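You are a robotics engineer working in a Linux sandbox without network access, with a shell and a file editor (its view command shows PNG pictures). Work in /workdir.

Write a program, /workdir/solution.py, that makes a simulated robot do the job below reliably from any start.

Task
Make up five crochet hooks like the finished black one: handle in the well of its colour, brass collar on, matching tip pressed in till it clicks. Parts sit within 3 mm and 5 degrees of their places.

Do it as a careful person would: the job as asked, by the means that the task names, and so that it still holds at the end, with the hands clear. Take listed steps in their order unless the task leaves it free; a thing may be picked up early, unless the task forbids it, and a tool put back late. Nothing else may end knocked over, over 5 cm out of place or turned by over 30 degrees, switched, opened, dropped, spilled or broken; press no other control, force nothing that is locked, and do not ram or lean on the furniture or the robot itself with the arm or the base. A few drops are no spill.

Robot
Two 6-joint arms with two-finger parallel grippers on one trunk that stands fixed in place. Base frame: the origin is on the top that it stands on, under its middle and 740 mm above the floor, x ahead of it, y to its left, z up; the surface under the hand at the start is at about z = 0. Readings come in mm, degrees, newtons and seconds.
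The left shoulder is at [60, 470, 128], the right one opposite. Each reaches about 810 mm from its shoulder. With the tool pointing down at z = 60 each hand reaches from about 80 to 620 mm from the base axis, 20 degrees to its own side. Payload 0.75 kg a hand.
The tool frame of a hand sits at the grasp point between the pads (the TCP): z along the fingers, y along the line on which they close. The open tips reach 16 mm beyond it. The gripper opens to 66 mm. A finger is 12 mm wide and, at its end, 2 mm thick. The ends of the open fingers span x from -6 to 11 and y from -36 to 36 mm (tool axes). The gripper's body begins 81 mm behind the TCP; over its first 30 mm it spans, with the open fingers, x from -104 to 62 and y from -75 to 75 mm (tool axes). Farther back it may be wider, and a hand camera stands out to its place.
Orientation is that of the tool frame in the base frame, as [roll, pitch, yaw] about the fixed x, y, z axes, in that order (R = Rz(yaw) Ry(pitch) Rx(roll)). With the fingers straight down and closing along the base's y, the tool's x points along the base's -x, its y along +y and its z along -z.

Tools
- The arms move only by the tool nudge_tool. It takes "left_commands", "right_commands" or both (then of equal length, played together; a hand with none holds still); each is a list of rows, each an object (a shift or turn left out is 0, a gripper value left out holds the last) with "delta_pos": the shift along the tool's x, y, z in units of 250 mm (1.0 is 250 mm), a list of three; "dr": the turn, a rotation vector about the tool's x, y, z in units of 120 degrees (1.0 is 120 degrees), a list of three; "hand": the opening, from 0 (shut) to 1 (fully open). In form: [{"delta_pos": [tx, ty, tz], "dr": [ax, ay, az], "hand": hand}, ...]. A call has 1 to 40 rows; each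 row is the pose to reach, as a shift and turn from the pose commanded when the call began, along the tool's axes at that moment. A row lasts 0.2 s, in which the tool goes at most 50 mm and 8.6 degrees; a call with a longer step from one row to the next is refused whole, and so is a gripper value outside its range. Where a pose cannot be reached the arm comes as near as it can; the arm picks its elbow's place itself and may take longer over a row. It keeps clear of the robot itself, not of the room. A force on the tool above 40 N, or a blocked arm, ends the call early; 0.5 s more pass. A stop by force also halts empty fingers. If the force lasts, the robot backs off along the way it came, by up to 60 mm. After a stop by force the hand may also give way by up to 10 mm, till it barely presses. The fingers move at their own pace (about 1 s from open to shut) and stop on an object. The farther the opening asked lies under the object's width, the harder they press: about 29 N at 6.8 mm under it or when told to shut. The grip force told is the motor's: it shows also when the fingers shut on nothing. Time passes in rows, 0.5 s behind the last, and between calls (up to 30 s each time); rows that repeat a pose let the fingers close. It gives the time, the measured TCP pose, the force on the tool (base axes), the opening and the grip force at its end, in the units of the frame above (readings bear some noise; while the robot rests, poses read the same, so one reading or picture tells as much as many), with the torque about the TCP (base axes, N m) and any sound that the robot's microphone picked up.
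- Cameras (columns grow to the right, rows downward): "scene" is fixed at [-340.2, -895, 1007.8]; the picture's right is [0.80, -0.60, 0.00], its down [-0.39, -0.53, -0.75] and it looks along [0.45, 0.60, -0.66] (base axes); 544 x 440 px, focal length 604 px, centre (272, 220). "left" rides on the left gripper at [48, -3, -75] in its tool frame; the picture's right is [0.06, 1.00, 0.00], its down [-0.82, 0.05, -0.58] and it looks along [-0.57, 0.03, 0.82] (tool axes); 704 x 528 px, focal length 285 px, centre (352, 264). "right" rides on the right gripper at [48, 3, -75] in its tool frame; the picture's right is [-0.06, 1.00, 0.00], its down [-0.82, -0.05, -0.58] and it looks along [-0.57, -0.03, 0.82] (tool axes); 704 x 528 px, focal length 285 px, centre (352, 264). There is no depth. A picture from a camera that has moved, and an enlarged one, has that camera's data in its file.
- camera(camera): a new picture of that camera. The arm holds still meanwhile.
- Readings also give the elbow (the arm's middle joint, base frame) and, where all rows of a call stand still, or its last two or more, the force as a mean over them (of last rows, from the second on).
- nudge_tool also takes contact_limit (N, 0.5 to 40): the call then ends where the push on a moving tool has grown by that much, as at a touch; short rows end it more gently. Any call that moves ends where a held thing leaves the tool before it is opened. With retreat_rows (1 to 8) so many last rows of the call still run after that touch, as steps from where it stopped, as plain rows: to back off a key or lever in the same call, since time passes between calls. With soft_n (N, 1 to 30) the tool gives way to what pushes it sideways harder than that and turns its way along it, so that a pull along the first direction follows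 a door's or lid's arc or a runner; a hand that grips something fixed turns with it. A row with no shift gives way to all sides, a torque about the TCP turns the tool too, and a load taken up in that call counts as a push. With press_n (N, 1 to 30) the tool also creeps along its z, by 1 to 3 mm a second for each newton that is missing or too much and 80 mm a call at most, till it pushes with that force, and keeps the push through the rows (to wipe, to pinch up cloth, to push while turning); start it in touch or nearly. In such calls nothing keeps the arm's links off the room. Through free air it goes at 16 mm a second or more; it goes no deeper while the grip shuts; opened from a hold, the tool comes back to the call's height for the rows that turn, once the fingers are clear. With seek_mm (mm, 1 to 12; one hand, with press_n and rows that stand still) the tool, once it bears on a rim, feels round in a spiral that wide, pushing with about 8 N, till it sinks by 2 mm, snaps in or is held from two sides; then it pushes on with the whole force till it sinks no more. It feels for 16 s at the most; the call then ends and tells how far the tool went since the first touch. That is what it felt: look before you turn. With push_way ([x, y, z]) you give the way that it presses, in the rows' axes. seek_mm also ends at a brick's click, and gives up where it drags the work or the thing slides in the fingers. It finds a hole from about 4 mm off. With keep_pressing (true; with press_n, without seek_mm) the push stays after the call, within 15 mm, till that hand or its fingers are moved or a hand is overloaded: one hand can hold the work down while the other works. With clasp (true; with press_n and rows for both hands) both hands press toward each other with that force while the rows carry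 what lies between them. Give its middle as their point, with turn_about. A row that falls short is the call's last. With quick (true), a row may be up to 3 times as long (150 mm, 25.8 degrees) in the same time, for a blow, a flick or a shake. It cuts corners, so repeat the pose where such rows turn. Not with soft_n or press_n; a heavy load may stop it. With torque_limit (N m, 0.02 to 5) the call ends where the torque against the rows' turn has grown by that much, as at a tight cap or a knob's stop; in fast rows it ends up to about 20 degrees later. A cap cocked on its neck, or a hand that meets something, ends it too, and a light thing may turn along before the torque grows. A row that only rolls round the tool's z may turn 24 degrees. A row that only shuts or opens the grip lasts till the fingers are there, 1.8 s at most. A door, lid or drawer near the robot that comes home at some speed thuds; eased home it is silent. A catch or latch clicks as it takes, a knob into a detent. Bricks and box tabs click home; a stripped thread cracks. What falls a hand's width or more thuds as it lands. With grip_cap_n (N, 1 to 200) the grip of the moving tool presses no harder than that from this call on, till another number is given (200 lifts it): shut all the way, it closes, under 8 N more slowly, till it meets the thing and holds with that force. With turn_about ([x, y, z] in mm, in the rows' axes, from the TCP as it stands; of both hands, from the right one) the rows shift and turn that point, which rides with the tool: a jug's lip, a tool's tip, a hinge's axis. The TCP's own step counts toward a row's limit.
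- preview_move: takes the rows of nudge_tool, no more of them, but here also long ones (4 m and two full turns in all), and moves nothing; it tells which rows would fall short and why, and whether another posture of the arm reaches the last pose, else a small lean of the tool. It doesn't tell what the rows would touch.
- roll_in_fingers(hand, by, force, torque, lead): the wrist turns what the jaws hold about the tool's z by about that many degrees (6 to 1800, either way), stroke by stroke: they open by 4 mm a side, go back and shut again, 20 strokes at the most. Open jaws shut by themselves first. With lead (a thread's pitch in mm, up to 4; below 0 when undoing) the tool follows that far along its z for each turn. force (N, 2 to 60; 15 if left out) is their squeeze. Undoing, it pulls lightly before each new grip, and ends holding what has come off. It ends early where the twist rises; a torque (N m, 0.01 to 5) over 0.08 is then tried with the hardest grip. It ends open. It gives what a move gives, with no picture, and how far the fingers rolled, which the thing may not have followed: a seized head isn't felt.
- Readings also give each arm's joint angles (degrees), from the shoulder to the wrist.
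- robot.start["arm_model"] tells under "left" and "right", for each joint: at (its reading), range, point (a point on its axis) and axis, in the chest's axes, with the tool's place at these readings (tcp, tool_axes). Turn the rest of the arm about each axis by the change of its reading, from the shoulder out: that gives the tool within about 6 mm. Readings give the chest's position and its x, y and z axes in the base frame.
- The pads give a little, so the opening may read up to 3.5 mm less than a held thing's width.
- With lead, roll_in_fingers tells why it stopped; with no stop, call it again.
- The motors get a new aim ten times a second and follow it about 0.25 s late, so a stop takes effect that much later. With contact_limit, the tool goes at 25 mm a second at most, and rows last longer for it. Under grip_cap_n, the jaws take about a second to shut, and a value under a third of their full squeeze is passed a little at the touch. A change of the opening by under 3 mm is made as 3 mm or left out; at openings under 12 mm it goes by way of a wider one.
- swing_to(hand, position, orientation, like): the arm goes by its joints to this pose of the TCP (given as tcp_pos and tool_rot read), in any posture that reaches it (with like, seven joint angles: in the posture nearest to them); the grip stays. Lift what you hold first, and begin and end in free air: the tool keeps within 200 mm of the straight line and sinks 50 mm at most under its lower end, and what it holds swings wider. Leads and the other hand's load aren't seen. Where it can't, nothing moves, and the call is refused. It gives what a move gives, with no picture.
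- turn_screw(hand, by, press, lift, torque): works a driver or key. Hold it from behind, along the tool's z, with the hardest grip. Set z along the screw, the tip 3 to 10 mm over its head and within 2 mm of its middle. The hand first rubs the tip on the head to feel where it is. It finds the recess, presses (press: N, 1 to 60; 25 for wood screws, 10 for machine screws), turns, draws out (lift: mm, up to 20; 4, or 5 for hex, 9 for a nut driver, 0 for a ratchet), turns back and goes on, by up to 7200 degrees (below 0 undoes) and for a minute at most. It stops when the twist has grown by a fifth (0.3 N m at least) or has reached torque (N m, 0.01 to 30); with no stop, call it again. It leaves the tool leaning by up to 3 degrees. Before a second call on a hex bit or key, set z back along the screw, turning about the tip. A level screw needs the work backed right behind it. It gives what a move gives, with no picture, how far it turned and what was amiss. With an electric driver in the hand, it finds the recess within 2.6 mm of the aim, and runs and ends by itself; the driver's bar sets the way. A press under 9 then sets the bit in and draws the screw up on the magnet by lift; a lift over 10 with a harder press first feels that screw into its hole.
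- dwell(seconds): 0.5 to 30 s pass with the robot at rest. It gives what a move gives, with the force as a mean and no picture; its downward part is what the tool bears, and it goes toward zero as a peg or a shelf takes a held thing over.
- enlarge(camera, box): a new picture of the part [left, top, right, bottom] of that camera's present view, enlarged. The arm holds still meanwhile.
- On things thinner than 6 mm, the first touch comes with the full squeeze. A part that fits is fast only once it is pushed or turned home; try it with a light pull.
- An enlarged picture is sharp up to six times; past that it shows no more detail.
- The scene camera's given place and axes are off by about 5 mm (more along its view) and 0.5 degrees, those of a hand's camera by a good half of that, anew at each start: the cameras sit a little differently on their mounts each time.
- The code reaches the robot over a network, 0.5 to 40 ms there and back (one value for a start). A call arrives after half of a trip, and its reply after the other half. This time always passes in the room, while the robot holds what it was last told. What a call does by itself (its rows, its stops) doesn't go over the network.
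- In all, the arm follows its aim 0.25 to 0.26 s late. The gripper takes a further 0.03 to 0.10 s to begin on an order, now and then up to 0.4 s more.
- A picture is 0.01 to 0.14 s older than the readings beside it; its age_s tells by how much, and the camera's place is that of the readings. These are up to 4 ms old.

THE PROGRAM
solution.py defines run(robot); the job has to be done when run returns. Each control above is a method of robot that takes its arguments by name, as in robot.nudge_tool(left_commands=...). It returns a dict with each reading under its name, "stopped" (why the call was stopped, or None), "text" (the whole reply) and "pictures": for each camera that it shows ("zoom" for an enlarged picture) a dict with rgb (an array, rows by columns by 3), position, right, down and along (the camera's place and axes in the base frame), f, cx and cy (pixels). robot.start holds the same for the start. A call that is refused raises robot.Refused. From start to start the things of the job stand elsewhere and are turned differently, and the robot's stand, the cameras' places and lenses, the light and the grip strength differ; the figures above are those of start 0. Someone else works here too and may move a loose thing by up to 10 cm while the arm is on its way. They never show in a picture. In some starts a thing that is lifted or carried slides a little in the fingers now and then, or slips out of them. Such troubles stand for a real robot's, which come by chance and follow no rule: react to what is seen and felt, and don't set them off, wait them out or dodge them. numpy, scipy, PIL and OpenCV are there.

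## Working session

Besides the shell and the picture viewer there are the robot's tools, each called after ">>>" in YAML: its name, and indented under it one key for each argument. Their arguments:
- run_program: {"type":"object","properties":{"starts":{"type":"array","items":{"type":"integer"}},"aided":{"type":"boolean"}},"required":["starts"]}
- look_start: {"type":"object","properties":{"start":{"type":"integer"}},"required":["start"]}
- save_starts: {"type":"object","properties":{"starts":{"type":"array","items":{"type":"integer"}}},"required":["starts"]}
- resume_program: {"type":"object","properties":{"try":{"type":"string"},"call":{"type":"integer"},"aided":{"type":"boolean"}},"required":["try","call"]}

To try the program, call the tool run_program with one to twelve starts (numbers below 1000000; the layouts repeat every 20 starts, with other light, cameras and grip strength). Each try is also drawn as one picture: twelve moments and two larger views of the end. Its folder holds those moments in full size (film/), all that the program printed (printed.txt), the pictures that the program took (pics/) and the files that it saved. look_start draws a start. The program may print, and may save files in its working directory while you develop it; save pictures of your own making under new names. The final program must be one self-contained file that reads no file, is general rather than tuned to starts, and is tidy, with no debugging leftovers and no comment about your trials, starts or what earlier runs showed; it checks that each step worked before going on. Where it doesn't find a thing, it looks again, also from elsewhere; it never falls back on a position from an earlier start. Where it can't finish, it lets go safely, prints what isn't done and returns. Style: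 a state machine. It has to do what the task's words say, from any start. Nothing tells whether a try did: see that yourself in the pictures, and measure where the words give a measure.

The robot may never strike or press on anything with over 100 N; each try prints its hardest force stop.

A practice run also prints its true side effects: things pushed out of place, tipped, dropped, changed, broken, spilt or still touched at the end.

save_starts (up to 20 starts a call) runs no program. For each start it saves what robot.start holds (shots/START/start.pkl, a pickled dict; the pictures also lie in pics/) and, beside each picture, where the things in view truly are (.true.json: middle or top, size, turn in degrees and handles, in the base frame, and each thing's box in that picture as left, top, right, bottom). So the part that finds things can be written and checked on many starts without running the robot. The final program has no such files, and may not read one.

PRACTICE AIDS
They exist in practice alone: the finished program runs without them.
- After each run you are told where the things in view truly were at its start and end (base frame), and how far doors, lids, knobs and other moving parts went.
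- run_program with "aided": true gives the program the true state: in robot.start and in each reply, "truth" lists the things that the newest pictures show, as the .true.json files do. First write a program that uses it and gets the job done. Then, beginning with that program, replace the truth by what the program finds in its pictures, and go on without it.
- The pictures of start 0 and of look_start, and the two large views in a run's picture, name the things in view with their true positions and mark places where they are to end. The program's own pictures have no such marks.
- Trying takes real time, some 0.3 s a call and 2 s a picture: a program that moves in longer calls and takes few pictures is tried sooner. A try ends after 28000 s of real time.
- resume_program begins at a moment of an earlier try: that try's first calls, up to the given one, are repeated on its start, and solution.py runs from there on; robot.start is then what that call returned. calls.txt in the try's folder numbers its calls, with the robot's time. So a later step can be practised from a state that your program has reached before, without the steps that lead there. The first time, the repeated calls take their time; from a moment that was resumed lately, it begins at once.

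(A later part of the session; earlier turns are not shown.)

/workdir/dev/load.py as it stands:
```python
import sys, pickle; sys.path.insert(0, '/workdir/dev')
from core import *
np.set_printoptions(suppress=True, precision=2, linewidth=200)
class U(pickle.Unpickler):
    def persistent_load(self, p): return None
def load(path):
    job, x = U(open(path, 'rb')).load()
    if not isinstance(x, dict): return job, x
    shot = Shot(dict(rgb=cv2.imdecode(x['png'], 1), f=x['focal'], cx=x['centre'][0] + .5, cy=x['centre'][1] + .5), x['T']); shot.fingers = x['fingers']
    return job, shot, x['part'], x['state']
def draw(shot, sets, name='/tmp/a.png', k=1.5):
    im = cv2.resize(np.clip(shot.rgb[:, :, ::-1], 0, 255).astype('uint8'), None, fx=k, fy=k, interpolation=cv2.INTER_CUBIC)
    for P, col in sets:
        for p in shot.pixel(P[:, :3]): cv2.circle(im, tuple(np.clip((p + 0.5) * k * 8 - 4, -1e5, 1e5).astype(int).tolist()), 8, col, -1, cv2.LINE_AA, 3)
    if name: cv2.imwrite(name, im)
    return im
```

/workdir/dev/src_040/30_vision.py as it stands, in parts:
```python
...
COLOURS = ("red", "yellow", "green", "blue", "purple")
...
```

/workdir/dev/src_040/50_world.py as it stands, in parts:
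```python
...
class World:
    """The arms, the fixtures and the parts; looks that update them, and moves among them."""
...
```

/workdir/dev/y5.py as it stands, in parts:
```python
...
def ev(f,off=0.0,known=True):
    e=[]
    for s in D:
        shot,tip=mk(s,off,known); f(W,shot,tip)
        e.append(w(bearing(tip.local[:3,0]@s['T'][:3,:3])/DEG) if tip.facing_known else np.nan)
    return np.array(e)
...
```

>>> run_program:
  starts: [4000,4004,4006,4007,4008,4009,4010,4011,4012,4013,4014,4015]

```text
start 4000: the program ran to its end; ended at 802 s after 601 calls; force stops 0; side effects: none; picture: runs/040_start4000/film.png
truly, at the start (base frame, mm): hook stand middle [258.0, -5.0, 20.0], turned -11.0 degrees; hook handle middle [363.0, 209.0, 57.0], turned -99.0 degrees; brass collar middle [261.0, -327.0, 25.0], turned -82.0 degrees; hook handle middle [279.0, 254.0, 57.0], turned -99.0 degrees; brass collar middle [268.0, -374.0, 25.0], turned -82.0 degrees; hook handle middle [260.0, 135.0, 57.0], turned -99.0 degrees; brass collar middle [274.0, -422.0, 25.0], turned -82.0 degrees; hook handle middle [353.0, 150.0, 57.0], turned -99.0 degrees; brass collar middle [281.0, -469.0, 25.0], turned -82.0 degrees; hook handle middle [269.0, 194.0, 57.0], turned -99.0 degrees; brass collar middle [288.0, -517.0, 25.0], turned -82.0 degrees; hook tip middle [339.0, -413.0, 46.0], turned -82.0 degrees; hook tip middle [398.0, -440.0, 46.0], turned -82.0 degrees; hook tip middle [349.0, -482.0, 46.0], turned -82.0 degrees; hook tip middle [329.0, -343.0, 46.0], turned -82.0 degrees; hook tip middle [388.0, -370.0, 46.0], turned -82.0 degrees
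truly, at the end (base frame, mm): hook stand middle [258.0, -5.0, 20.0], turned -11.0 degrees; hook handle middle [142.0, 30.0, 62.0], turned -141.0 degrees; brass collar middle [189.0, 21.0, 107.0], turned -35.0 degrees; hook handle middle [189.0, 21.0, 62.0], turned -140.0 degrees; brass collar middle [142.0, 30.0, 107.0], turned -34.0 degrees; hook handle middle [237.0, 12.0, 62.0], turned -112.0 degrees; brass collar middle [237.0, 11.0, 107.0], turned -23.0 degrees; hook handle middle [283.0, 2.0, 62.0], turned -130.0 degrees; brass collar middle [284.0, 2.0, 107.0], turned -21.0 degrees; hook handle middle [331.0, -7.0, 62.0], turned -112.0 degrees; brass collar middle [331.0, -7.0, 107.0], turned -30.0 degrees; hook tip middle [142.0, 31.0, 140.0], turned -11.0 degrees; hook tip middle [189.0, 21.0, 140.0], turned -11.0 degrees; hook tip middle [237.0, 12.0, 140.0], turned -12.0 degrees; hook tip middle [283.0, 2.0, 140.0], turned -11.0 degrees; hook tip middle [331.0, -7.0, 140.0], turned -12.0 degrees

start 4004: the program ran to its end; ended at 942 s after 737 calls; force stops 0; side effects: none; picture: runs/040_start4004/film.png
truly, at the start (base frame, mm): hook stand middle [287.0, -200.0, 20.0], turned -10.0 degrees; hook handle middle [367.0, 151.0, 57.0], turned -108.0 degrees; brass collar middle [270.0, -365.0, 25.0], turned -95.0 degrees; hook handle middle [291.0, 208.0, 57.0], turned -108.0 degrees; brass collar middle [266.0, -413.0, 25.0], turned -95.0 degrees; hook handle middle [253.0, 94.0, 57.0], turned -108.0 degrees; brass collar middle [261.0, -461.0, 25.0], turned -95.0 degrees; hook handle middle [348.0, 94.0, 57.0], turned -108.0 degrees; brass collar middle [257.0, -508.0, 25.0], turned -95.0 degrees; hook handle middle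 [272.0, 151.0, 57.0], turned -108.0 degrees; brass collar middle [252.0, -556.0, 25.0], turned -95.0 degrees; hook tip middle [326.0, -467.0, 46.0], turned -95.0 degrees; hook tip middle [378.0, -507.0, 46.0], turned -95.0 degrees; hook tip middle [320.0, -536.0, 46.0], turned -95.0 degrees; hook tip middle [333.0, -397.0, 46.0], turned -95.0 degrees; hook tip middle [384.0, -437.0, 46.0], turned -95.0 degrees
truly, at the end (base frame, mm): hook stand middle [288.0, -199.0, 20.0], turned -10.0 degrees; hook handle middle [171.0, -168.0, 62.0], turned -179.0 degrees; brass collar middle [219.0, -176.0, 107.0], turned -63.0 degrees; hook handle middle [219.0, -176.0, 62.0], turned -155.0 degrees; brass collar middle [171.0, -168.0, 107.0], turned -44.0 degrees; hook handle middle [266.0, -184.0, 62.0], turned -115.0 degrees; brass collar middle [267.0, -184.0, 107.0], turned -22.0 degrees; hook handle middle [314.0, -192.0, 62.0], turned -67.0 degrees; brass collar middle [315.0, -192.0, 107.0], turned -22.0 degrees; hook handle middle [361.0, -199.0, 62.0], turned -155.0 degrees; brass collar middle [361.0, -200.0, 107.0], turned -27.0 degrees; hook tip middle [171.0, -167.0, 140.0], turned -11.0 degrees; hook tip middle [219.0, -175.0, 140.0], turned -10.0 degrees; hook tip middle [266.0, -183.0, 140.0], turned -9.0 degrees; hook tip middle [314.0, -192.0, 140.0], turned -10.0 degrees; hook tip middle [361.0, -199.0, 140.0], turned -9.0 degrees

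start 4006: the program ran to its end; ended at 865 s after 694 calls; force stops 0; side effects: none; picture: runs/040_start4006/film.png
truly, at the start (base frame, mm): hook stand middle [261.0, -242.0, 20.0], turned -167.0 degrees; hook handle middle [373.0, 103.0, 57.0], turned -78.0 degrees; brass collar middle [285.0, -427.0, 25.0], turned -102.0 degrees; hook handle middle [279.0, 114.0, 57.0], turned -78.0 degrees; brass collar middle [275.0, -473.0, 25.0], turned -102.0 degrees; hook handle middle [303.0, -3.0, 57.0], turned -78.0 degrees; brass collar middle [265.0, -520.0, 25.0], turned -102.0 degrees; hook handle middle [385.0, 45.0, 57.0], turned -78.0 degrees; brass collar middle [255.0, -567.0, 25.0], turned -102.0 degrees; hook handle middle [291.0, 56.0, 57.0], turned -78.0 degrees; brass collar middle [245.0, -614.0, 25.0], turned -102.0 degrees; hook tip middle [328.0, -534.0, 46.0], turned -102.0 degrees; hook tip middle [375.0, -580.0, 46.0], turned -102.0 degrees; hook tip middle [314.0, -602.0, 46.0], turned -102.0 degrees; hook tip middle [343.0, -466.0, 46.0], turned -102.0 degrees; hook tip middle [389.0, -511.0, 46.0], turned -102.0 degrees
truly, at the end (base frame, mm): hook stand middle [261.0, -242.0, 20.0], turned -167.0 degrees; hook handle middle [381.0, -227.0, 62.0], turned -66.0 degrees; brass collar middle [287.0, -248.0, 107.0], turned -26.0 degrees; hook handle middle [334.0, -237.0, 62.0], turned -26.0 degrees; brass collar middle [240.0, -258.0, 107.0], turned -33.0 degrees; hook handle middle [287.0, -248.0, 62.0], turned -66.0 degrees; brass collar middle [381.0, -227.0, 107.0], turned 4.0 degrees; hook handle middle [240.0, -259.0, 62.0], turned -79.0 degrees; brass collar middle [334.0, -237.0, 107.0], turned 21.0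 degrees; hook handle middle [194.0, -270.0, 62.0], turned 15.0 degrees; brass collar middle [194.0, -270.0, 107.0], turned -32.0 degrees; hook tip middle [381.0, -226.0, 140.0], turned -167.0 degrees; hook tip middle [335.0, -237.0, 140.0], turned -167.0 degrees; hook tip middle [287.0, -248.0, 140.0], turned -167.0 degrees; hook tip middle [240.0, -258.0, 140.0], turned -167.0 degrees; hook tip middle [194.0, -270.0, 140.0], turned -167.0 degrees

start 4007: the program ran to its end; ended at 908 s after 683 calls; force stops 0; side effects: none; picture: runs/040_start4007/film.png
truly, at the start (base frame, mm): hook stand middle [309.0, -94.0, 20.0], turned 163.0 degrees; hook handle middle [358.0, 180.0, 57.0], turned -79.0 degrees; brass collar middle [264.0, -322.0, 25.0], turned -84.0 degrees; hook handle middle [264.0, 193.0, 57.0], turned -79.0 degrees; brass collar middle [269.0, -369.0, 25.0], turned -84.0 degrees; hook handle middle [287.0, 75.0, 57.0], turned -79.0 degrees; brass collar middle [274.0, -417.0, 25.0], turned -84.0 degrees; hook handle middle [369.0, 121.0, 57.0], turned -79.0 degrees; brass collar middle [279.0, -465.0, 25.0], turned -84.0 degrees; hook handle middle [275.0, 134.0, 57.0], turned -79.0 degrees; brass collar middle [284.0, -513.0, 25.0], turned -84.0 degrees; hook tip middle [339.0, -410.0, 46.0], turned -84.0 degrees; hook tip middle [397.0, -439.0, 46.0], turned -84.0 degrees; hook tip middle [346.0, -480.0, 46.0], turned -84.0 degrees; hook tip middle [331.0, -340.0, 46.0], turned -84.0 degrees; hook tip middle [390.0, -369.0, 46.0], turned -84.0 degrees
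truly, at the end (base frame, mm): hook stand middle [309.0, -94.0, 20.0], turned 163.0 degrees; hook handle middle [420.0, -141.0, 62.0], turned -106.0 degrees; brass collar middle [328.0, -113.0, 107.0], turned -115.0 degrees; hook handle middle [374.0, -127.0, 62.0], turned -129.0 degrees; brass collar middle [282.0, -98.0, 107.0], turned -51.0 degrees; hook handle middle [327.0, -113.0, 62.0], turned -96.0 degrees; brass collar middle [374.0, -127.0, 107.0], turned -35.0 degrees; hook handle middle [282.0, -98.0, 62.0], turned -141.0 degrees; brass collar middle [237.0, -84.0, 107.0], turned -67.0 degrees; hook handle middle [237.0, -85.0, 62.0], turned -9.0 degrees; brass collar middle [420.0, -142.0, 107.0], turned -10.0 degrees; hook tip middle [420.0, -141.0, 140.0], turned 162.0 degrees; hook tip middle [374.0, -127.0, 140.0], turned 163.0 degrees; hook tip middle [328.0, -113.0, 140.0], turned 163.0 degrees; hook tip middle [282.0, -98.0, 140.0], turned 162.0 degrees; hook tip middle [237.0, -84.0, 140.0], turned 163.0 degrees
approach: the brass collar is not where it was

start 4008: the program ran to its end; ended at 964 s after 736 calls; force stops 0; side effects: none; picture: runs/040_start4008/film.png
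truly, at the start (base frame, mm): hook stand middle [330.0, -154.0, 20.0], turned 165.0 degrees; hook handle middle [367.0, 193.0, 57.0], turned -102.0 degrees; brass collar middle [270.0, -313.0, 25.0], turned -93.0 degrees; hook handle middle [286.0, 241.0, 57.0], turned -102.0 degrees; brass collar middle [268.0, -361.0, 25.0], turned -93.0 degrees; hook handle middle [261.0, 124.0, 57.0], turned -102.0 degrees; brass collar middle [265.0, -409.0, 25.0], turned -93.0 degrees; hook handle middle [355.0, 134.0, 57.0], turned -102.0 degrees; brass collar middle [263.0, -456.0, 25.0], turned -93.0 degrees; hook handle middle [273.0, 182.0, 57.0], turned -102.0 degrees; brass collar middle [260.0, -504.0, 25.0], turned -93.0 degrees; hook tip middle [330.0, -412.0, 46.0], turned -93.0 degrees; hook tip middle [383.0, -450.0, 46.0], turned -93.0 degrees; hook tip middle [326.0, -482.0, 46.0], turned -93.0 degrees; hook tip middle [334.0, -342.0, 46.0], turned -93.0 degrees; hook tip middle [387.0, -380.0, 46.0], turned -93.0 degrees
truly, at the end (base frame, mm): hook stand middle [330.0, -154.0, 20.0], turned 165.0 degrees; hook handle middle [443.0, -196.0, 62.0], turned -146.0 degrees; brass collar middle [303.0, -160.0, 107.0], turned -71.0 degrees; hook handle middle [397.0, -184.0, 62.0], turned -111.0 degrees; brass collar middle [443.0, -196.0, 107.0], turned -62.0 degrees; hook handle middle [350.0, -172.0, 62.0], turned -96.0 degrees; brass collar middle [397.0, -184.0, 107.0], turned -60.0 degrees; hook handle middle [304.0, -160.0, 62.0], turned 105.0 degrees; brass collar middle [257.0, -148.0, 107.0], turned -57.0 degrees; hook handle middle [257.0, -148.0, 62.0], turned -45.0 degrees; brass collar middle [350.0, -173.0, 107.0], turned -17.0 degrees;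 hook tip middle [444.0, -196.0, 140.0], turned 166.0 degrees; hook tip middle [397.0, -184.0, 140.0], turned 165.0 degrees; hook tip middle [350.0, -172.0, 140.0], turned 164.0 degrees; hook tip middle [304.0, -160.0, 140.0], turned 169.0 degrees; hook tip middle [257.0, -148.0, 140.0], turned 169.0 degrees

start 4009: the program ran to its end; ended at 870 s after 652 calls; force stops 0; side effects: none; picture: runs/040_start4009/film.png
truly, at the start (base frame, mm): hook stand middle [275.0, -146.0, 20.0], turned -138.0 degrees; hook handle middle [369.0, 163.0, 57.0], turned -99.0 degrees; brass collar middle [261.0, -369.0, 25.0], turned -90.0 degrees; hook handle middle [284.0, 207.0, 57.0], turned -99.0 degrees; brass collar middle [261.0, -417.0, 25.0], turned -90.0 degrees; hook handle middle [266.0, 88.0, 57.0], turned -99.0 degrees; brass collar middle [261.0, -465.0, 25.0], turned -90.0 degrees; hook handle middle [359.0, 104.0, 57.0], turned -99.0 degrees; brass collar middle [261.0, -513.0, 25.0], turned -90.0 degrees; hook handle middle [275.0, 148.0, 57.0], turned -99.0 degrees; brass collar middle [261.0, -561.0, 25.0], turned -90.0 degrees; hook tip middle [326.0, -465.0, 46.0], turned -90.0 degrees; hook tip middle [381.0, -500.0, 46.0], turned -90.0 degrees; hook tip middle [326.0, -535.0, 46.0], turned -90.0 degrees; hook tip middle [326.0, -395.0, 46.0], turned -90.0 degrees; hook tip middle [381.0, -430.0, 46.0], turned -90.0 degrees
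truly, at the end (base frame, mm): hook stand middle [275.0, -147.0, 20.0], turned -138.0 degrees; hook handle middle [373.0, -76.0, 62.0], turned -147.0 degrees; brass collar middle [300.0, -140.0, 107.0], turned -19.0 degrees; hook handle middle [337.0, -108.0, 62.0], turned -129.0 degrees; brass collar middle [265.0, -172.0, 107.0], turned -13.0 degrees; hook handle middle [301.0, -140.0, 62.0], turned -64.0 degrees; brass collar middle [229.0, -203.0, 107.0], turned -18.0 degrees; hook handle middle [265.0, -172.0, 62.0], turned 166.0 degrees; brass collar middle [373.0, -76.0, 107.0], turned 33.0 degrees; hook handle middle [229.0, -204.0, 62.0], turned 38.0 degrees; brass collar middle [337.0, -108.0, 107.0], turned 36.0 degrees; hook tip middle [373.0, -76.0, 140.0], turned -139.0 degrees; hook tip middle [337.0, -108.0, 140.0], turned -138.0 degrees; hook tip middle [301.0, -140.0, 140.0], turned -139.0 degrees; hook tip middle [265.0, -172.0, 140.0], turned -138.0 degrees; hook tip middle [230.0, -204.0, 140.0], turned -138.0 degrees

start 4010: the program ran to its end; ended at 807 s after 627 calls; force stops 0; side effects: none; picture: runs/040_start4010/film.png
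truly, at the start (base frame, mm): hook stand middle [305.0, -193.0, 20.0], turned 167.0 degrees; hook handle middle [315.0, 88.0, 57.0], turned -91.0 degrees; brass collar middle [211.0, -443.0, 25.0], turned -84.0 degrees; hook handle middle [225.0, 121.0, 57.0], turned -91.0 degrees; brass collar middle [216.0, -491.0, 25.0], turned -84.0 degrees; hook handle middle [223.0, 1.0, 57.0], turned -91.0 degrees; brass collar middle [221.0, -538.0, 25.0], turned -84.0 degrees; hook handle middle [313.0, 28.0, 57.0], turned -91.0 degrees; brass collar middle [226.0, -586.0, 25.0], turned -84.0 degrees; hook handle middle [224.0, 61.0, 57.0], turned -91.0 degrees; brass collar middle [231.0, -634.0, 25.0], turned -84.0 degrees; hook tip middle [286.0, -531.0, 46.0], turned -84.0 degrees; hook tip middle [344.0, -560.0, 46.0], turned -84.0 degrees; hook tip middle [293.0, -601.0, 46.0], turned -84.0 degrees; hook tip middle [278.0, -462.0, 46.0], turned -84.0 degrees; hook tip middle [337.0, -491.0, 46.0], turned -84.0 degrees
truly, at the end (base frame, mm): hook stand middle [305.0, -193.0, 20.0], turned 167.0 degrees; hook handle middle [420.0, -231.0, 62.0], turned -85.0 degrees; brass collar middle [421.0, -230.0, 107.0], turned 3.0 degrees; hook handle middle [373.0, -220.0, 62.0], turned -158.0 degrees; brass collar middle [279.0, -199.0, 107.0], turned 0.0 degrees; hook handle middle [326.0, -210.0, 62.0], turned -104.0 degrees; brass collar middle [373.0, -221.0, 107.0], turned -6.0 degrees; hook handle middle [279.0, -199.0, 62.0], turned -93.0 degrees; brass collar middle [327.0, -209.0, 107.0], turned 85.0 degrees; hook handle middle [232.0, -189.0, 62.0], turned -34.0 degrees; brass collar middle [232.0, -189.0, 107.0], turned -19.0 degrees; hook tip middle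 [420.0, -231.0, 140.0], turned 167.0 degrees; hook tip middle [373.0, -220.0, 140.0], turned 168.0 degrees; hook tip middle [327.0, -210.0, 140.0], turned 168.0 degrees; hook tip middle [279.0, -199.0, 140.0], turned 167.0 degrees; hook tip middle [232.0, -189.0, 140.0], turned 167.0 degrees
approach: the brass collar is not where it was

start 4011: the program ran to its end; ended at 922 s after 707 calls; force stops 0; side effects: none; picture: runs/040_start4011/film.png
truly, at the start (base frame, mm): hook stand middle [360.0, -91.0, 20.0], turned 148.0 degrees; hook handle middle [381.0, 194.0, 57.0], turned -94.0 degrees; brass collar middle [265.0, -339.0, 25.0], turned -96.0 degrees; hook handle middle [294.0, 231.0, 57.0], turned -94.0 degrees; brass collar middle [260.0, -386.0, 25.0], turned -96.0 degrees; hook handle middle [285.0, 111.0, 57.0], turned -94.0 degrees; brass collar middle [255.0, -434.0, 25.0], turned -96.0 degrees; hook handle middle [377.0, 134.0, 57.0], turned -94.0 degrees; brass collar middle [250.0, -482.0, 25.0], turned -96.0 degrees; hook handle middle [289.0, 171.0, 57.0], turned -94.0 degrees; brass collar middle [245.0, -530.0, 25.0], turned -96.0 degrees; hook tip middle [320.0, -441.0, 46.0], turned -96.0 degrees; hook tip middle [371.0, -481.0, 46.0], turned -96.0 degrees; hook tip middle [313.0, -510.0, 46.0], turned -96.0 degrees; hook tip middle [327.0, -371.0, 46.0], turned -96.0 degrees; hook tip middle [378.0, -412.0, 46.0], turned -96.0 degrees
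truly, at the end (base frame, mm): hook stand middle [360.0, -91.0, 20.0], turned 148.0 degrees; hook handle middle [456.0, -164.0, 62.0], turned -151.0 degrees; brass collar middle [334.0, -88.0, 107.0], turned -117.0 degrees; hook handle middle [415.0, -139.0, 62.0], turned -132.0 degrees; brass collar middle [416.0, -139.0, 107.0], turned -84.0 degrees; hook handle middle [374.0, -114.0, 62.0], turned -110.0 degrees; brass collar middle [457.0, -164.0, 107.0], turned -67.0 degrees; hook handle middle [334.0, -88.0, 62.0], turned -91.0 degrees; hook handle middle [292.0, -63.0, 62.0], turned -70.0 degrees; brass collar middle [375.0, -114.0, 107.0], turned -19.0 degrees; hook tip middle [456.0, -164.0, 140.0], turned 148.0 degrees; hook tip middle [415.0, -139.0, 140.0], turned 149.0 degrees; hook tip middle [374.0, -114.0, 140.0], turned 148.0 degrees; hook tip middle [333.0, -88.0, 140.0], turned 147.0 degrees; hook tip middle [292.0, -63.0, 140.0], turned 149.0 degrees; hook tip board middle [309.0, -440.0, 10.0], turned -96.0 degrees

start 4012: the program ran to its end; ended at 806 s after 601 calls; force stops 0; side effects: none; picture: runs/040_start4012/film.png
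truly, at the start (base frame, mm): hook stand middle [317.0, -115.0, 20.0], turned -95.0 degrees; hook handle middle [360.0, 190.0, 57.0], turned -96.0 degrees; brass collar middle [275.0, -318.0, 25.0], turned -90.0 degrees; hook handle middle [273.0, 229.0, 57.0], turned -96.0 degrees; brass collar middle [275.0, -366.0, 25.0], turned -90.0 degrees; hook handle middle [261.0, 109.0, 57.0], turned -96.0 degrees; brass collar middle [274.0, -414.0, 25.0], turned -90.0 degrees; hook handle middle [354.0, 130.0, 57.0], turned -96.0 degrees; brass collar middle [274.0, -462.0, 25.0], turned -90.0 degrees; hook handle middle [267.0, 169.0, 57.0], turned -96.0 degrees; brass collar middle [274.0, -510.0, 25.0], turned -90.0 degrees; hook tip middle [339.0, -415.0, 46.0], turned -90.0 degrees; hook tip middle [394.0, -450.0, 46.0], turned -90.0 degrees; hook tip middle [339.0, -485.0, 46.0], turned -90.0 degrees; hook tip middle [340.0, -345.0, 46.0], turned -90.0 degrees; hook tip middle [395.0, -380.0, 46.0], turned -90.0 degrees
truly, at the end (base frame, mm): hook stand middle [317.0, -115.0, 20.0], turned -95.0 degrees; hook handle middle [339.0, 4.0, 62.0], turned -85.0 degrees; brass collar middle [334.0, -44.0, 107.0], turned -104.0 degrees; hook handle middle [335.0, -44.0, 62.0], turned -108.0 degrees; brass collar middle [331.0, -93.0, 107.0], turned -103.0 degrees; hook handle middle [331.0, -92.0, 62.0], turned -151.0 degrees; brass collar middle [326.0, -140.0, 107.0], turned -108.0 degrees; hook handle middle [327.0, -140.0, 62.0], turned -153.0 degrees; brass collar middle [322.0, -188.0, 107.0], turned -60.0 degrees; hook handle middle [323.0, -188.0, 62.0], turned 119.0 degrees; brass collar middle [339.0, 4.0, 107.0], turned -74.0 degrees; hook tip middle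 [340.0, 4.0, 140.0], turned -94.0 degrees; hook tip middle [335.0, -44.0, 140.0], turned -99.0 degrees; hook tip middle [331.0, -92.0, 140.0], turned -96.0 degrees; hook tip middle [327.0, -140.0, 140.0], turned -95.0 degrees; hook tip middle [323.0, -188.0, 140.0], turned -95.0 degrees
approach: the brass collar is not where it was

start 4013: the program ran to its end; ended at 1107 s after 869 calls; force stops 0; side effects: none; picture: runs/040_start4013/film.png
truly, at the start (base frame, mm): hook stand middle [270.0, -129.0, 20.0], turned -128.0 degrees; hook handle middle [394.0, 206.0, 57.0], turned -91.0 degrees; brass collar middle [263.0, -335.0, 25.0], turned -86.0 degrees; hook handle middle [304.0, 238.0, 57.0], turned -91.0 degrees; brass collar middle [267.0, -383.0, 25.0], turned -86.0 degrees; hook handle middle [302.0, 118.0, 57.0], turned -91.0 degrees; brass collar middle [270.0, -431.0, 25.0], turned -86.0 degrees; hook handle middle [393.0, 146.0, 57.0], turned -91.0 degrees; brass collar middle [274.0, -479.0, 25.0], turned -86.0 degrees; hook handle middle [303.0, 178.0, 57.0], turned -91.0 degrees; brass collar middle [278.0, -527.0, 25.0], turned -86.0 degrees; hook tip middle [335.0, -426.0, 46.0], turned -86.0 degrees; hook tip middle [393.0, -457.0, 46.0], turned -86.0 degrees; hook tip middle [341.0, -496.0, 46.0], turned -86.0 degrees; hook tip middle [330.0, -356.0, 46.0], turned -86.0 degrees; hook tip middle [387.0, -387.0, 46.0], turned -86.0 degrees
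truly, at the end (base frame, mm): hook stand middle [270.0, -129.0, 20.0], turned -129.0 degrees; hook handle middle [354.0, -43.0, 62.0], turned -113.0 degrees; brass collar middle [354.0, -42.0, 107.0], turned -18.0 degrees; brass collar middle [324.0, -80.0, 107.0], turned -137.0 degrees; hook handle middle [264.0, -156.0, 62.0], turned -50.0 degrees; hook handle middle [234.0, -193.0, 62.0], turned 12.0 degrees; brass collar middle [234.0, -193.0, 107.0], turned -41.0 degrees; hook tip middle [354.0, -43.0, 140.0], turned -124.0 degrees; hook tip middle [324.0, -80.0, 140.0], turned -129.0 degrees; hook tip middle [294.0, -118.0, 140.0], turned -130.0 degrees; hook tip middle [234.0, -193.0, 140.0], turned -129.0 degrees; hook tip board middle [322.0, -427.0, 10.0], turned -86.0 degrees; finished crochet hook middle [204.0, -230.0, 95.0], turned -129.0 degrees; handle board middle [348.0, 177.0, 10.0], turned -91.0 degrees
enter: the brass collar does not go in

start 4014: the program ran to its end; ended at 1113 s after 890 calls; force stops 0; side effects: none; picture: runs/040_start4014/film.png
truly, at the start (base frame, mm): hook stand middle [327.0, -84.0, 20.0], turned 26.0 degrees; hook handle middle [386.0, 201.0, 57.0], turned -88.0 degrees; brass collar middle [268.0, -306.0, 25.0], turned -94.0 degrees; hook handle middle [295.0, 228.0, 57.0], turned -88.0 degrees; brass collar middle [265.0, -354.0, 25.0], turned -94.0 degrees; hook handle middle [300.0, 108.0, 57.0], turned -88.0 degrees; brass collar middle [262.0, -402.0, 25.0], turned -94.0 degrees; hook handle middle [388.0, 141.0, 57.0], turned -88.0 degrees; brass collar middle [259.0, -450.0, 25.0], turned -94.0 degrees; hook handle middle [297.0, 168.0, 57.0], turned -88.0 degrees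; brass collar middle [256.0, -498.0, 25.0], turned -94.0 degrees; hook tip middle [327.0, -406.0, 46.0], turned -94.0 degrees; hook tip middle [380.0, -445.0, 46.0], turned -94.0 degrees; hook tip middle [323.0, -476.0, 46.0], turned -94.0 degrees; hook tip middle [332.0, -336.0, 46.0], turned -94.0 degrees; hook tip middle [384.0, -375.0, 46.0], turned -94.0 degrees
truly, at the end (base frame, mm): hook stand middle [327.0, -84.0, 20.0], turned 26.0 degrees; hook handle middle [214.0, -127.0, 62.0], turned -156.0 degrees; brass collar middle [300.0, -84.0, 107.0], turned -55.0 degrees; hook handle middle [257.0, -106.0, 62.0], turned -139.0 degrees; brass collar middle [257.0, -106.0, 107.0], turned -43.0 degrees; hook handle middle [300.0, -84.0, 62.0], turned -101.0 degrees; brass collar middle [214.0, -126.0, 107.0], turned -14.0 degrees; hook handle middle [343.0, -63.0, 62.0], turned -122.0 degrees; brass collar middle [343.0, -63.0, 107.0], turned -10.0 degrees; hook handle middle [385.0, -41.0, 62.0], turned -75.0 degrees; hook tip middle [214.0, -127.0, 140.0], turned 23.0 degrees; hook tip middle [257.0, -106.0, 140.0], turned 26.0 degrees; hook tip middle [300.0, -84.0, 140.0], turned 26.0 degrees; hook tip middle [343.0, -63.0, 140.0], turned 25.0 degrees; hook tip middle [386.0, -41.0, 140.0], turned 27.0 degrees; hook tip board middle [313.0, -406.0, 10.0], turned -94.0 degrees
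enter: the brass collar does not go in

start 4015: the program ran to its end; ended at 811 s after 647 calls; force stops 0; side effects: none; picture: runs/040_start4015/film.png
truly, at the start (base frame, mm): hook stand middle [293.0, -60.0, 20.0], turned 2.0 degrees; hook handle middle [385.0, 202.0, 57.0], turned -95.0 degrees; brass collar middle [268.0, -314.0, 25.0], turned -90.0 degrees; hook handle middle [298.0, 239.0, 57.0], turned -95.0 degrees; brass collar middle [268.0, -362.0, 25.0], turned -90.0 degrees; hook handle middle [288.0, 119.0, 57.0], turned -95.0 degrees; brass collar middle [267.0, -410.0, 25.0], turned -90.0 degrees; hook handle middle [380.0, 142.0, 57.0], turned -95.0 degrees; brass collar middle [267.0, -458.0, 25.0], turned -90.0 degrees; hook handle middle [293.0, 179.0, 57.0], turned -95.0 degrees; brass collar middle [267.0, -506.0, 25.0], turned -90.0 degrees; hook tip middle [332.0, -410.0, 46.0], turned -90.0 degrees; hook tip middle [387.0, -446.0, 46.0], turned -90.0 degrees; hook tip middle [332.0, -480.0, 46.0], turned -90.0 degrees; hook tip middle [333.0, -340.0, 46.0], turned -90.0 degrees; hook tip middle [388.0, -376.0, 46.0], turned -90.0 degrees
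truly, at the end (base frame, mm): hook stand middle [293.0, -60.0, 20.0], turned 2.0 degrees; hook handle middle [172.0, -52.0, 62.0], turned -142.0 degrees; brass collar middle [268.0, -49.0, 107.0], turned -34.0 degrees; hook handle middle [221.0, -50.0, 62.0], turned -112.0 degrees; brass collar middle [221.0, -50.0, 107.0], turned -36.0 degrees; hook handle middle [268.0, -49.0, 62.0], turned -95.0 degrees; brass collar middle [317.0, -47.0, 107.0], turned -34.0 degrees; hook handle middle [316.0, -48.0, 62.0], turned -125.0 degrees; brass collar middle [364.0, -45.0, 107.0], turned -32.0 degrees; hook handle middle [364.0, -46.0, 62.0], turned -77.0 degrees; brass collar middle [172.0, -51.0, 107.0], turned 3.0 degrees; hook tip middle [173.0, -52.0, 140.0], turned 1.0 degrees; hook tip middle [221.0, -50.0, 140.0], turned 1.0 degrees; hook tip middle [268.0, -49.0, 140.0], turned 2.0 degrees; hook tip middle [317.0, -48.0, 140.0], turned 1.0 degrees; hook tip middle [364.0, -46.0, 140.0], turned 30.0 degrees
line_up: the brass collar has moved in the fingers
```

```bash
cd /workdir; python3 - <<'EOF'
import glob,cv2,numpy as np,json
fs=sorted(glob.glob('/workdir/runs/040_start4015/pics/*_zoom.png'))
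# find zooms with a held purple tip
ims=[]
for f in fs[-44:-28]:
    im=cv2.imread(f)[:, 200:520]; cv2.putText(im,f[-12:-9],(5,20),0,0.7,(255,255,255),2); ims.append(cv2.resize(im,None,fx=.75,fy=.75,interpolation=cv2.INTER_AREA))
cv2.imwrite('/tmp/a.png',np.vstack([np.hstack(ims[:8]),np.hstack(ims[8:])]))
EOF
```

```text
(no output)
```

View /tmp/a.png

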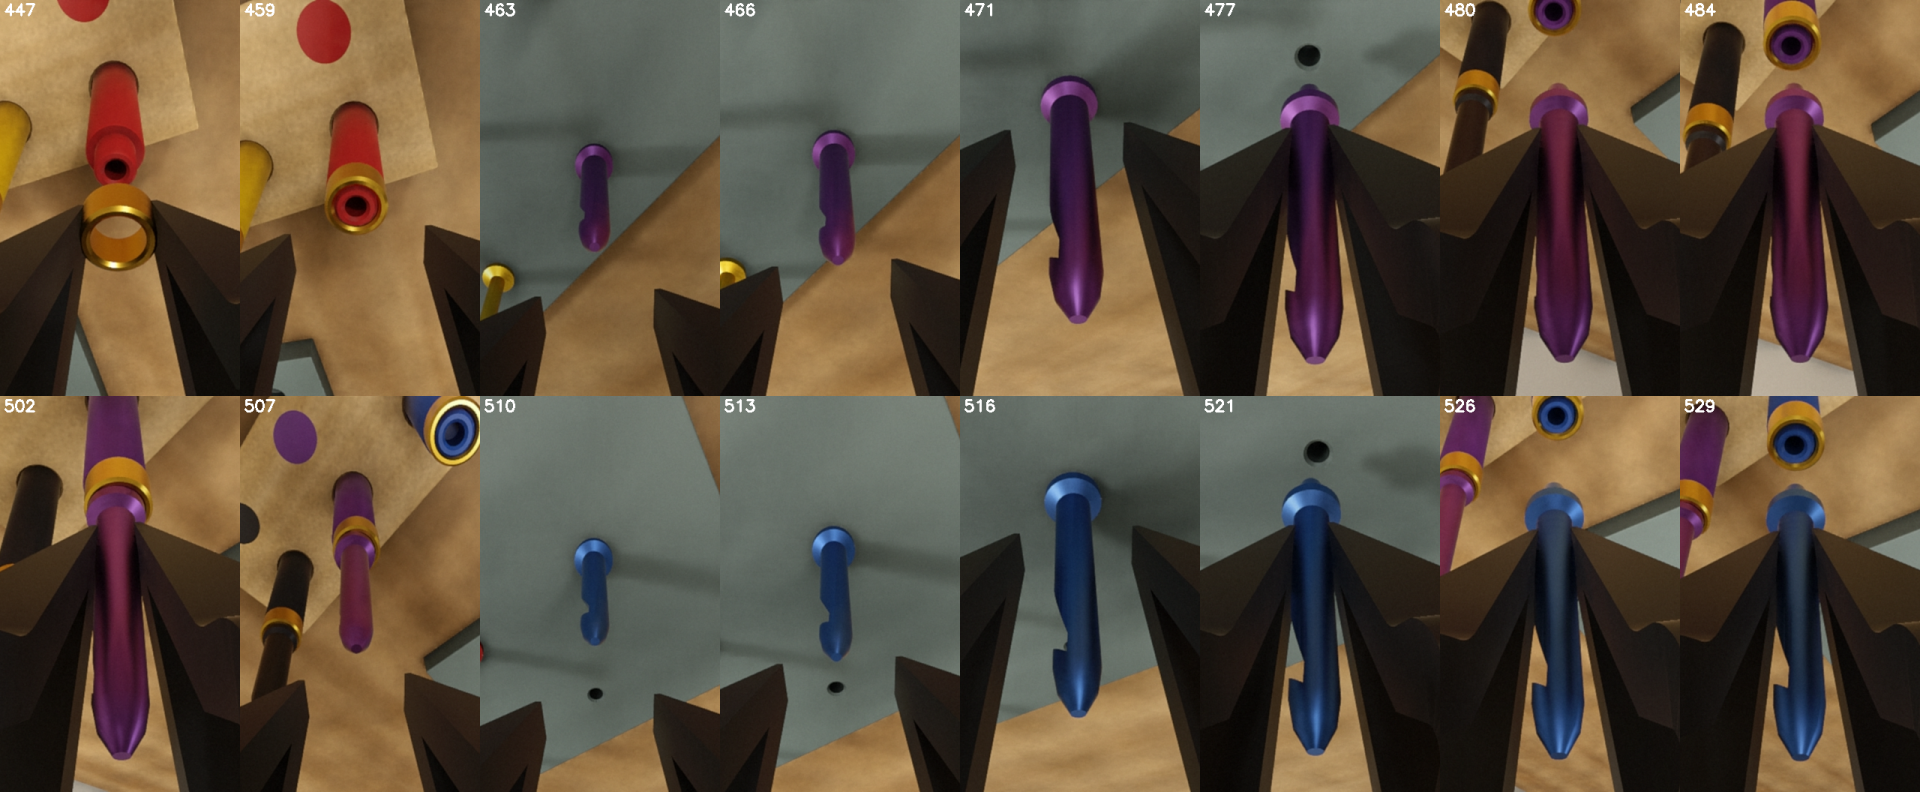

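```bash
cd /workdir/dev; cat > y11.py <<'EOF'
from y5 import *
sg=-np.sign([s['eye'] for s in D]); run=np.array([s['id'].split(':')[0][:3] for s in D])
def table(e):
    bins=[0,20,40,60,80,100,112,120,128,140,155]
    print('      '+' '.join('%11d'%b for b in bins[:-1]))
    for c in COLOURS:
        print('%-6s'%c,' '.join('%+4.1f/%3.1f(%2d)'%((e*sg)[m].mean(),(e*sg)[m].std(),m.sum()) if m.any() else ' '*12 for a,b in zip(bins,bins[1:]) for m in [(eye>=a)&(eye<b)&(col==c)]))
    m=eye<150; print('rms %.2f mean %.2f >3 %d >4 %d'%(np.sqrt(np.mean(e[m]**2)),e[m].mean(),(np.abs(e[m])>3).sum(),(np.abs(e[m])>4).sum()), 'job runs rms %.2f'%np.sqrt(np.mean(e[m&(run!='039')]**2)))
if __name__=='__main__':
    e=ev(World.find_notch); table(e)
    ids=np.array([s['id'].split(':')[0] for s in D])
    for i in sorted(set(ids)): m=(ids==i)&(eye<150); print(i,m.sum(),'mean %.2f sd %.2f signed %.2f'%(e[m].mean(),e[m].std(),(e*sg)[m].mean()))
EOF
python3 y11.py
```

```text
                0          20          40          60          80         100         112         120         128         140
red    -0.8/1.1(10) -0.9/1.7( 6) -0.4/1.1(23) +0.2/1.0(14) +0.8/0.5(14) -0.1/0.9(16) -0.5/0.0( 1) +1.7/0.7(13) +1.5/0.3( 6) +0.5/0.0( 1)
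yellow -0.2/0.9(12) -0.8/1.2( 9) +0.5/0.8(15) +0.8/1.0(28) +0.1/0.8( 9) -0.1/0.2( 8) +1.0/1.0( 6) +0.5/1.1(19) -1.0/0.2( 4) +0.1/1.3( 5)
green  +0.3/1.0( 9) -0.7/0.8(14) +0.1/1.1(22) +0.6/0.4(11) +0.5/1.4(14) -1.3/1.1(12) +1.1/0.0( 3) +0.3/0.8(20) +1.1/0.5( 5) -0.2/1.1( 9)
blue   -0.4/1.0( 8) -1.1/0.6( 9) +0.1/1.4(19) +1.1/0.7(14) +0.5/0.9(13) -1.3/0.2( 2) +1.7/1.6(17) +0.6/0.9(14) +1.8/1.9( 5) +1.8/1.3( 5)
purple -0.2/0.8( 9) -1.6/0.6( 7) +0.2/1.0(26) +0.9/0.6(16) +0.1/1.1(16) +0.4/1.2( 4) +1.0/0.8(12) -0.2/0.9(23) +0.0/0.9( 4) +0.8/0.3( 3)
rms 1.25 mean -0.02 >3 15 >4 4 job runs rms 0.95
035_start2011 17 mean -0.24 sd 0.47 signed 0.16
035_start2012 25 mean -0.61 sd 0.64 signed -0.53
035_start2013 23 mean 0.71 sd 0.52 signed 0.53
035_start2014 27 mean 0.66 sd 0.51 signed 0.29
036_start2015 8 mean 0.45 sd 0.31 signed 0.45
036_start2016 10 mean 0.41 sd 1.63 signed -0.50
038_start3000 22 mean 0.51 sd 0.99 signed 0.51
039_start1012 143 mean -0.56 sd 1.39 signed 0.24
039_start2007 143 mean 0.57 sd 1.28 signed 0.19
039_start3000 136 mean -0.36 sd 0.97 signed 0.44
```

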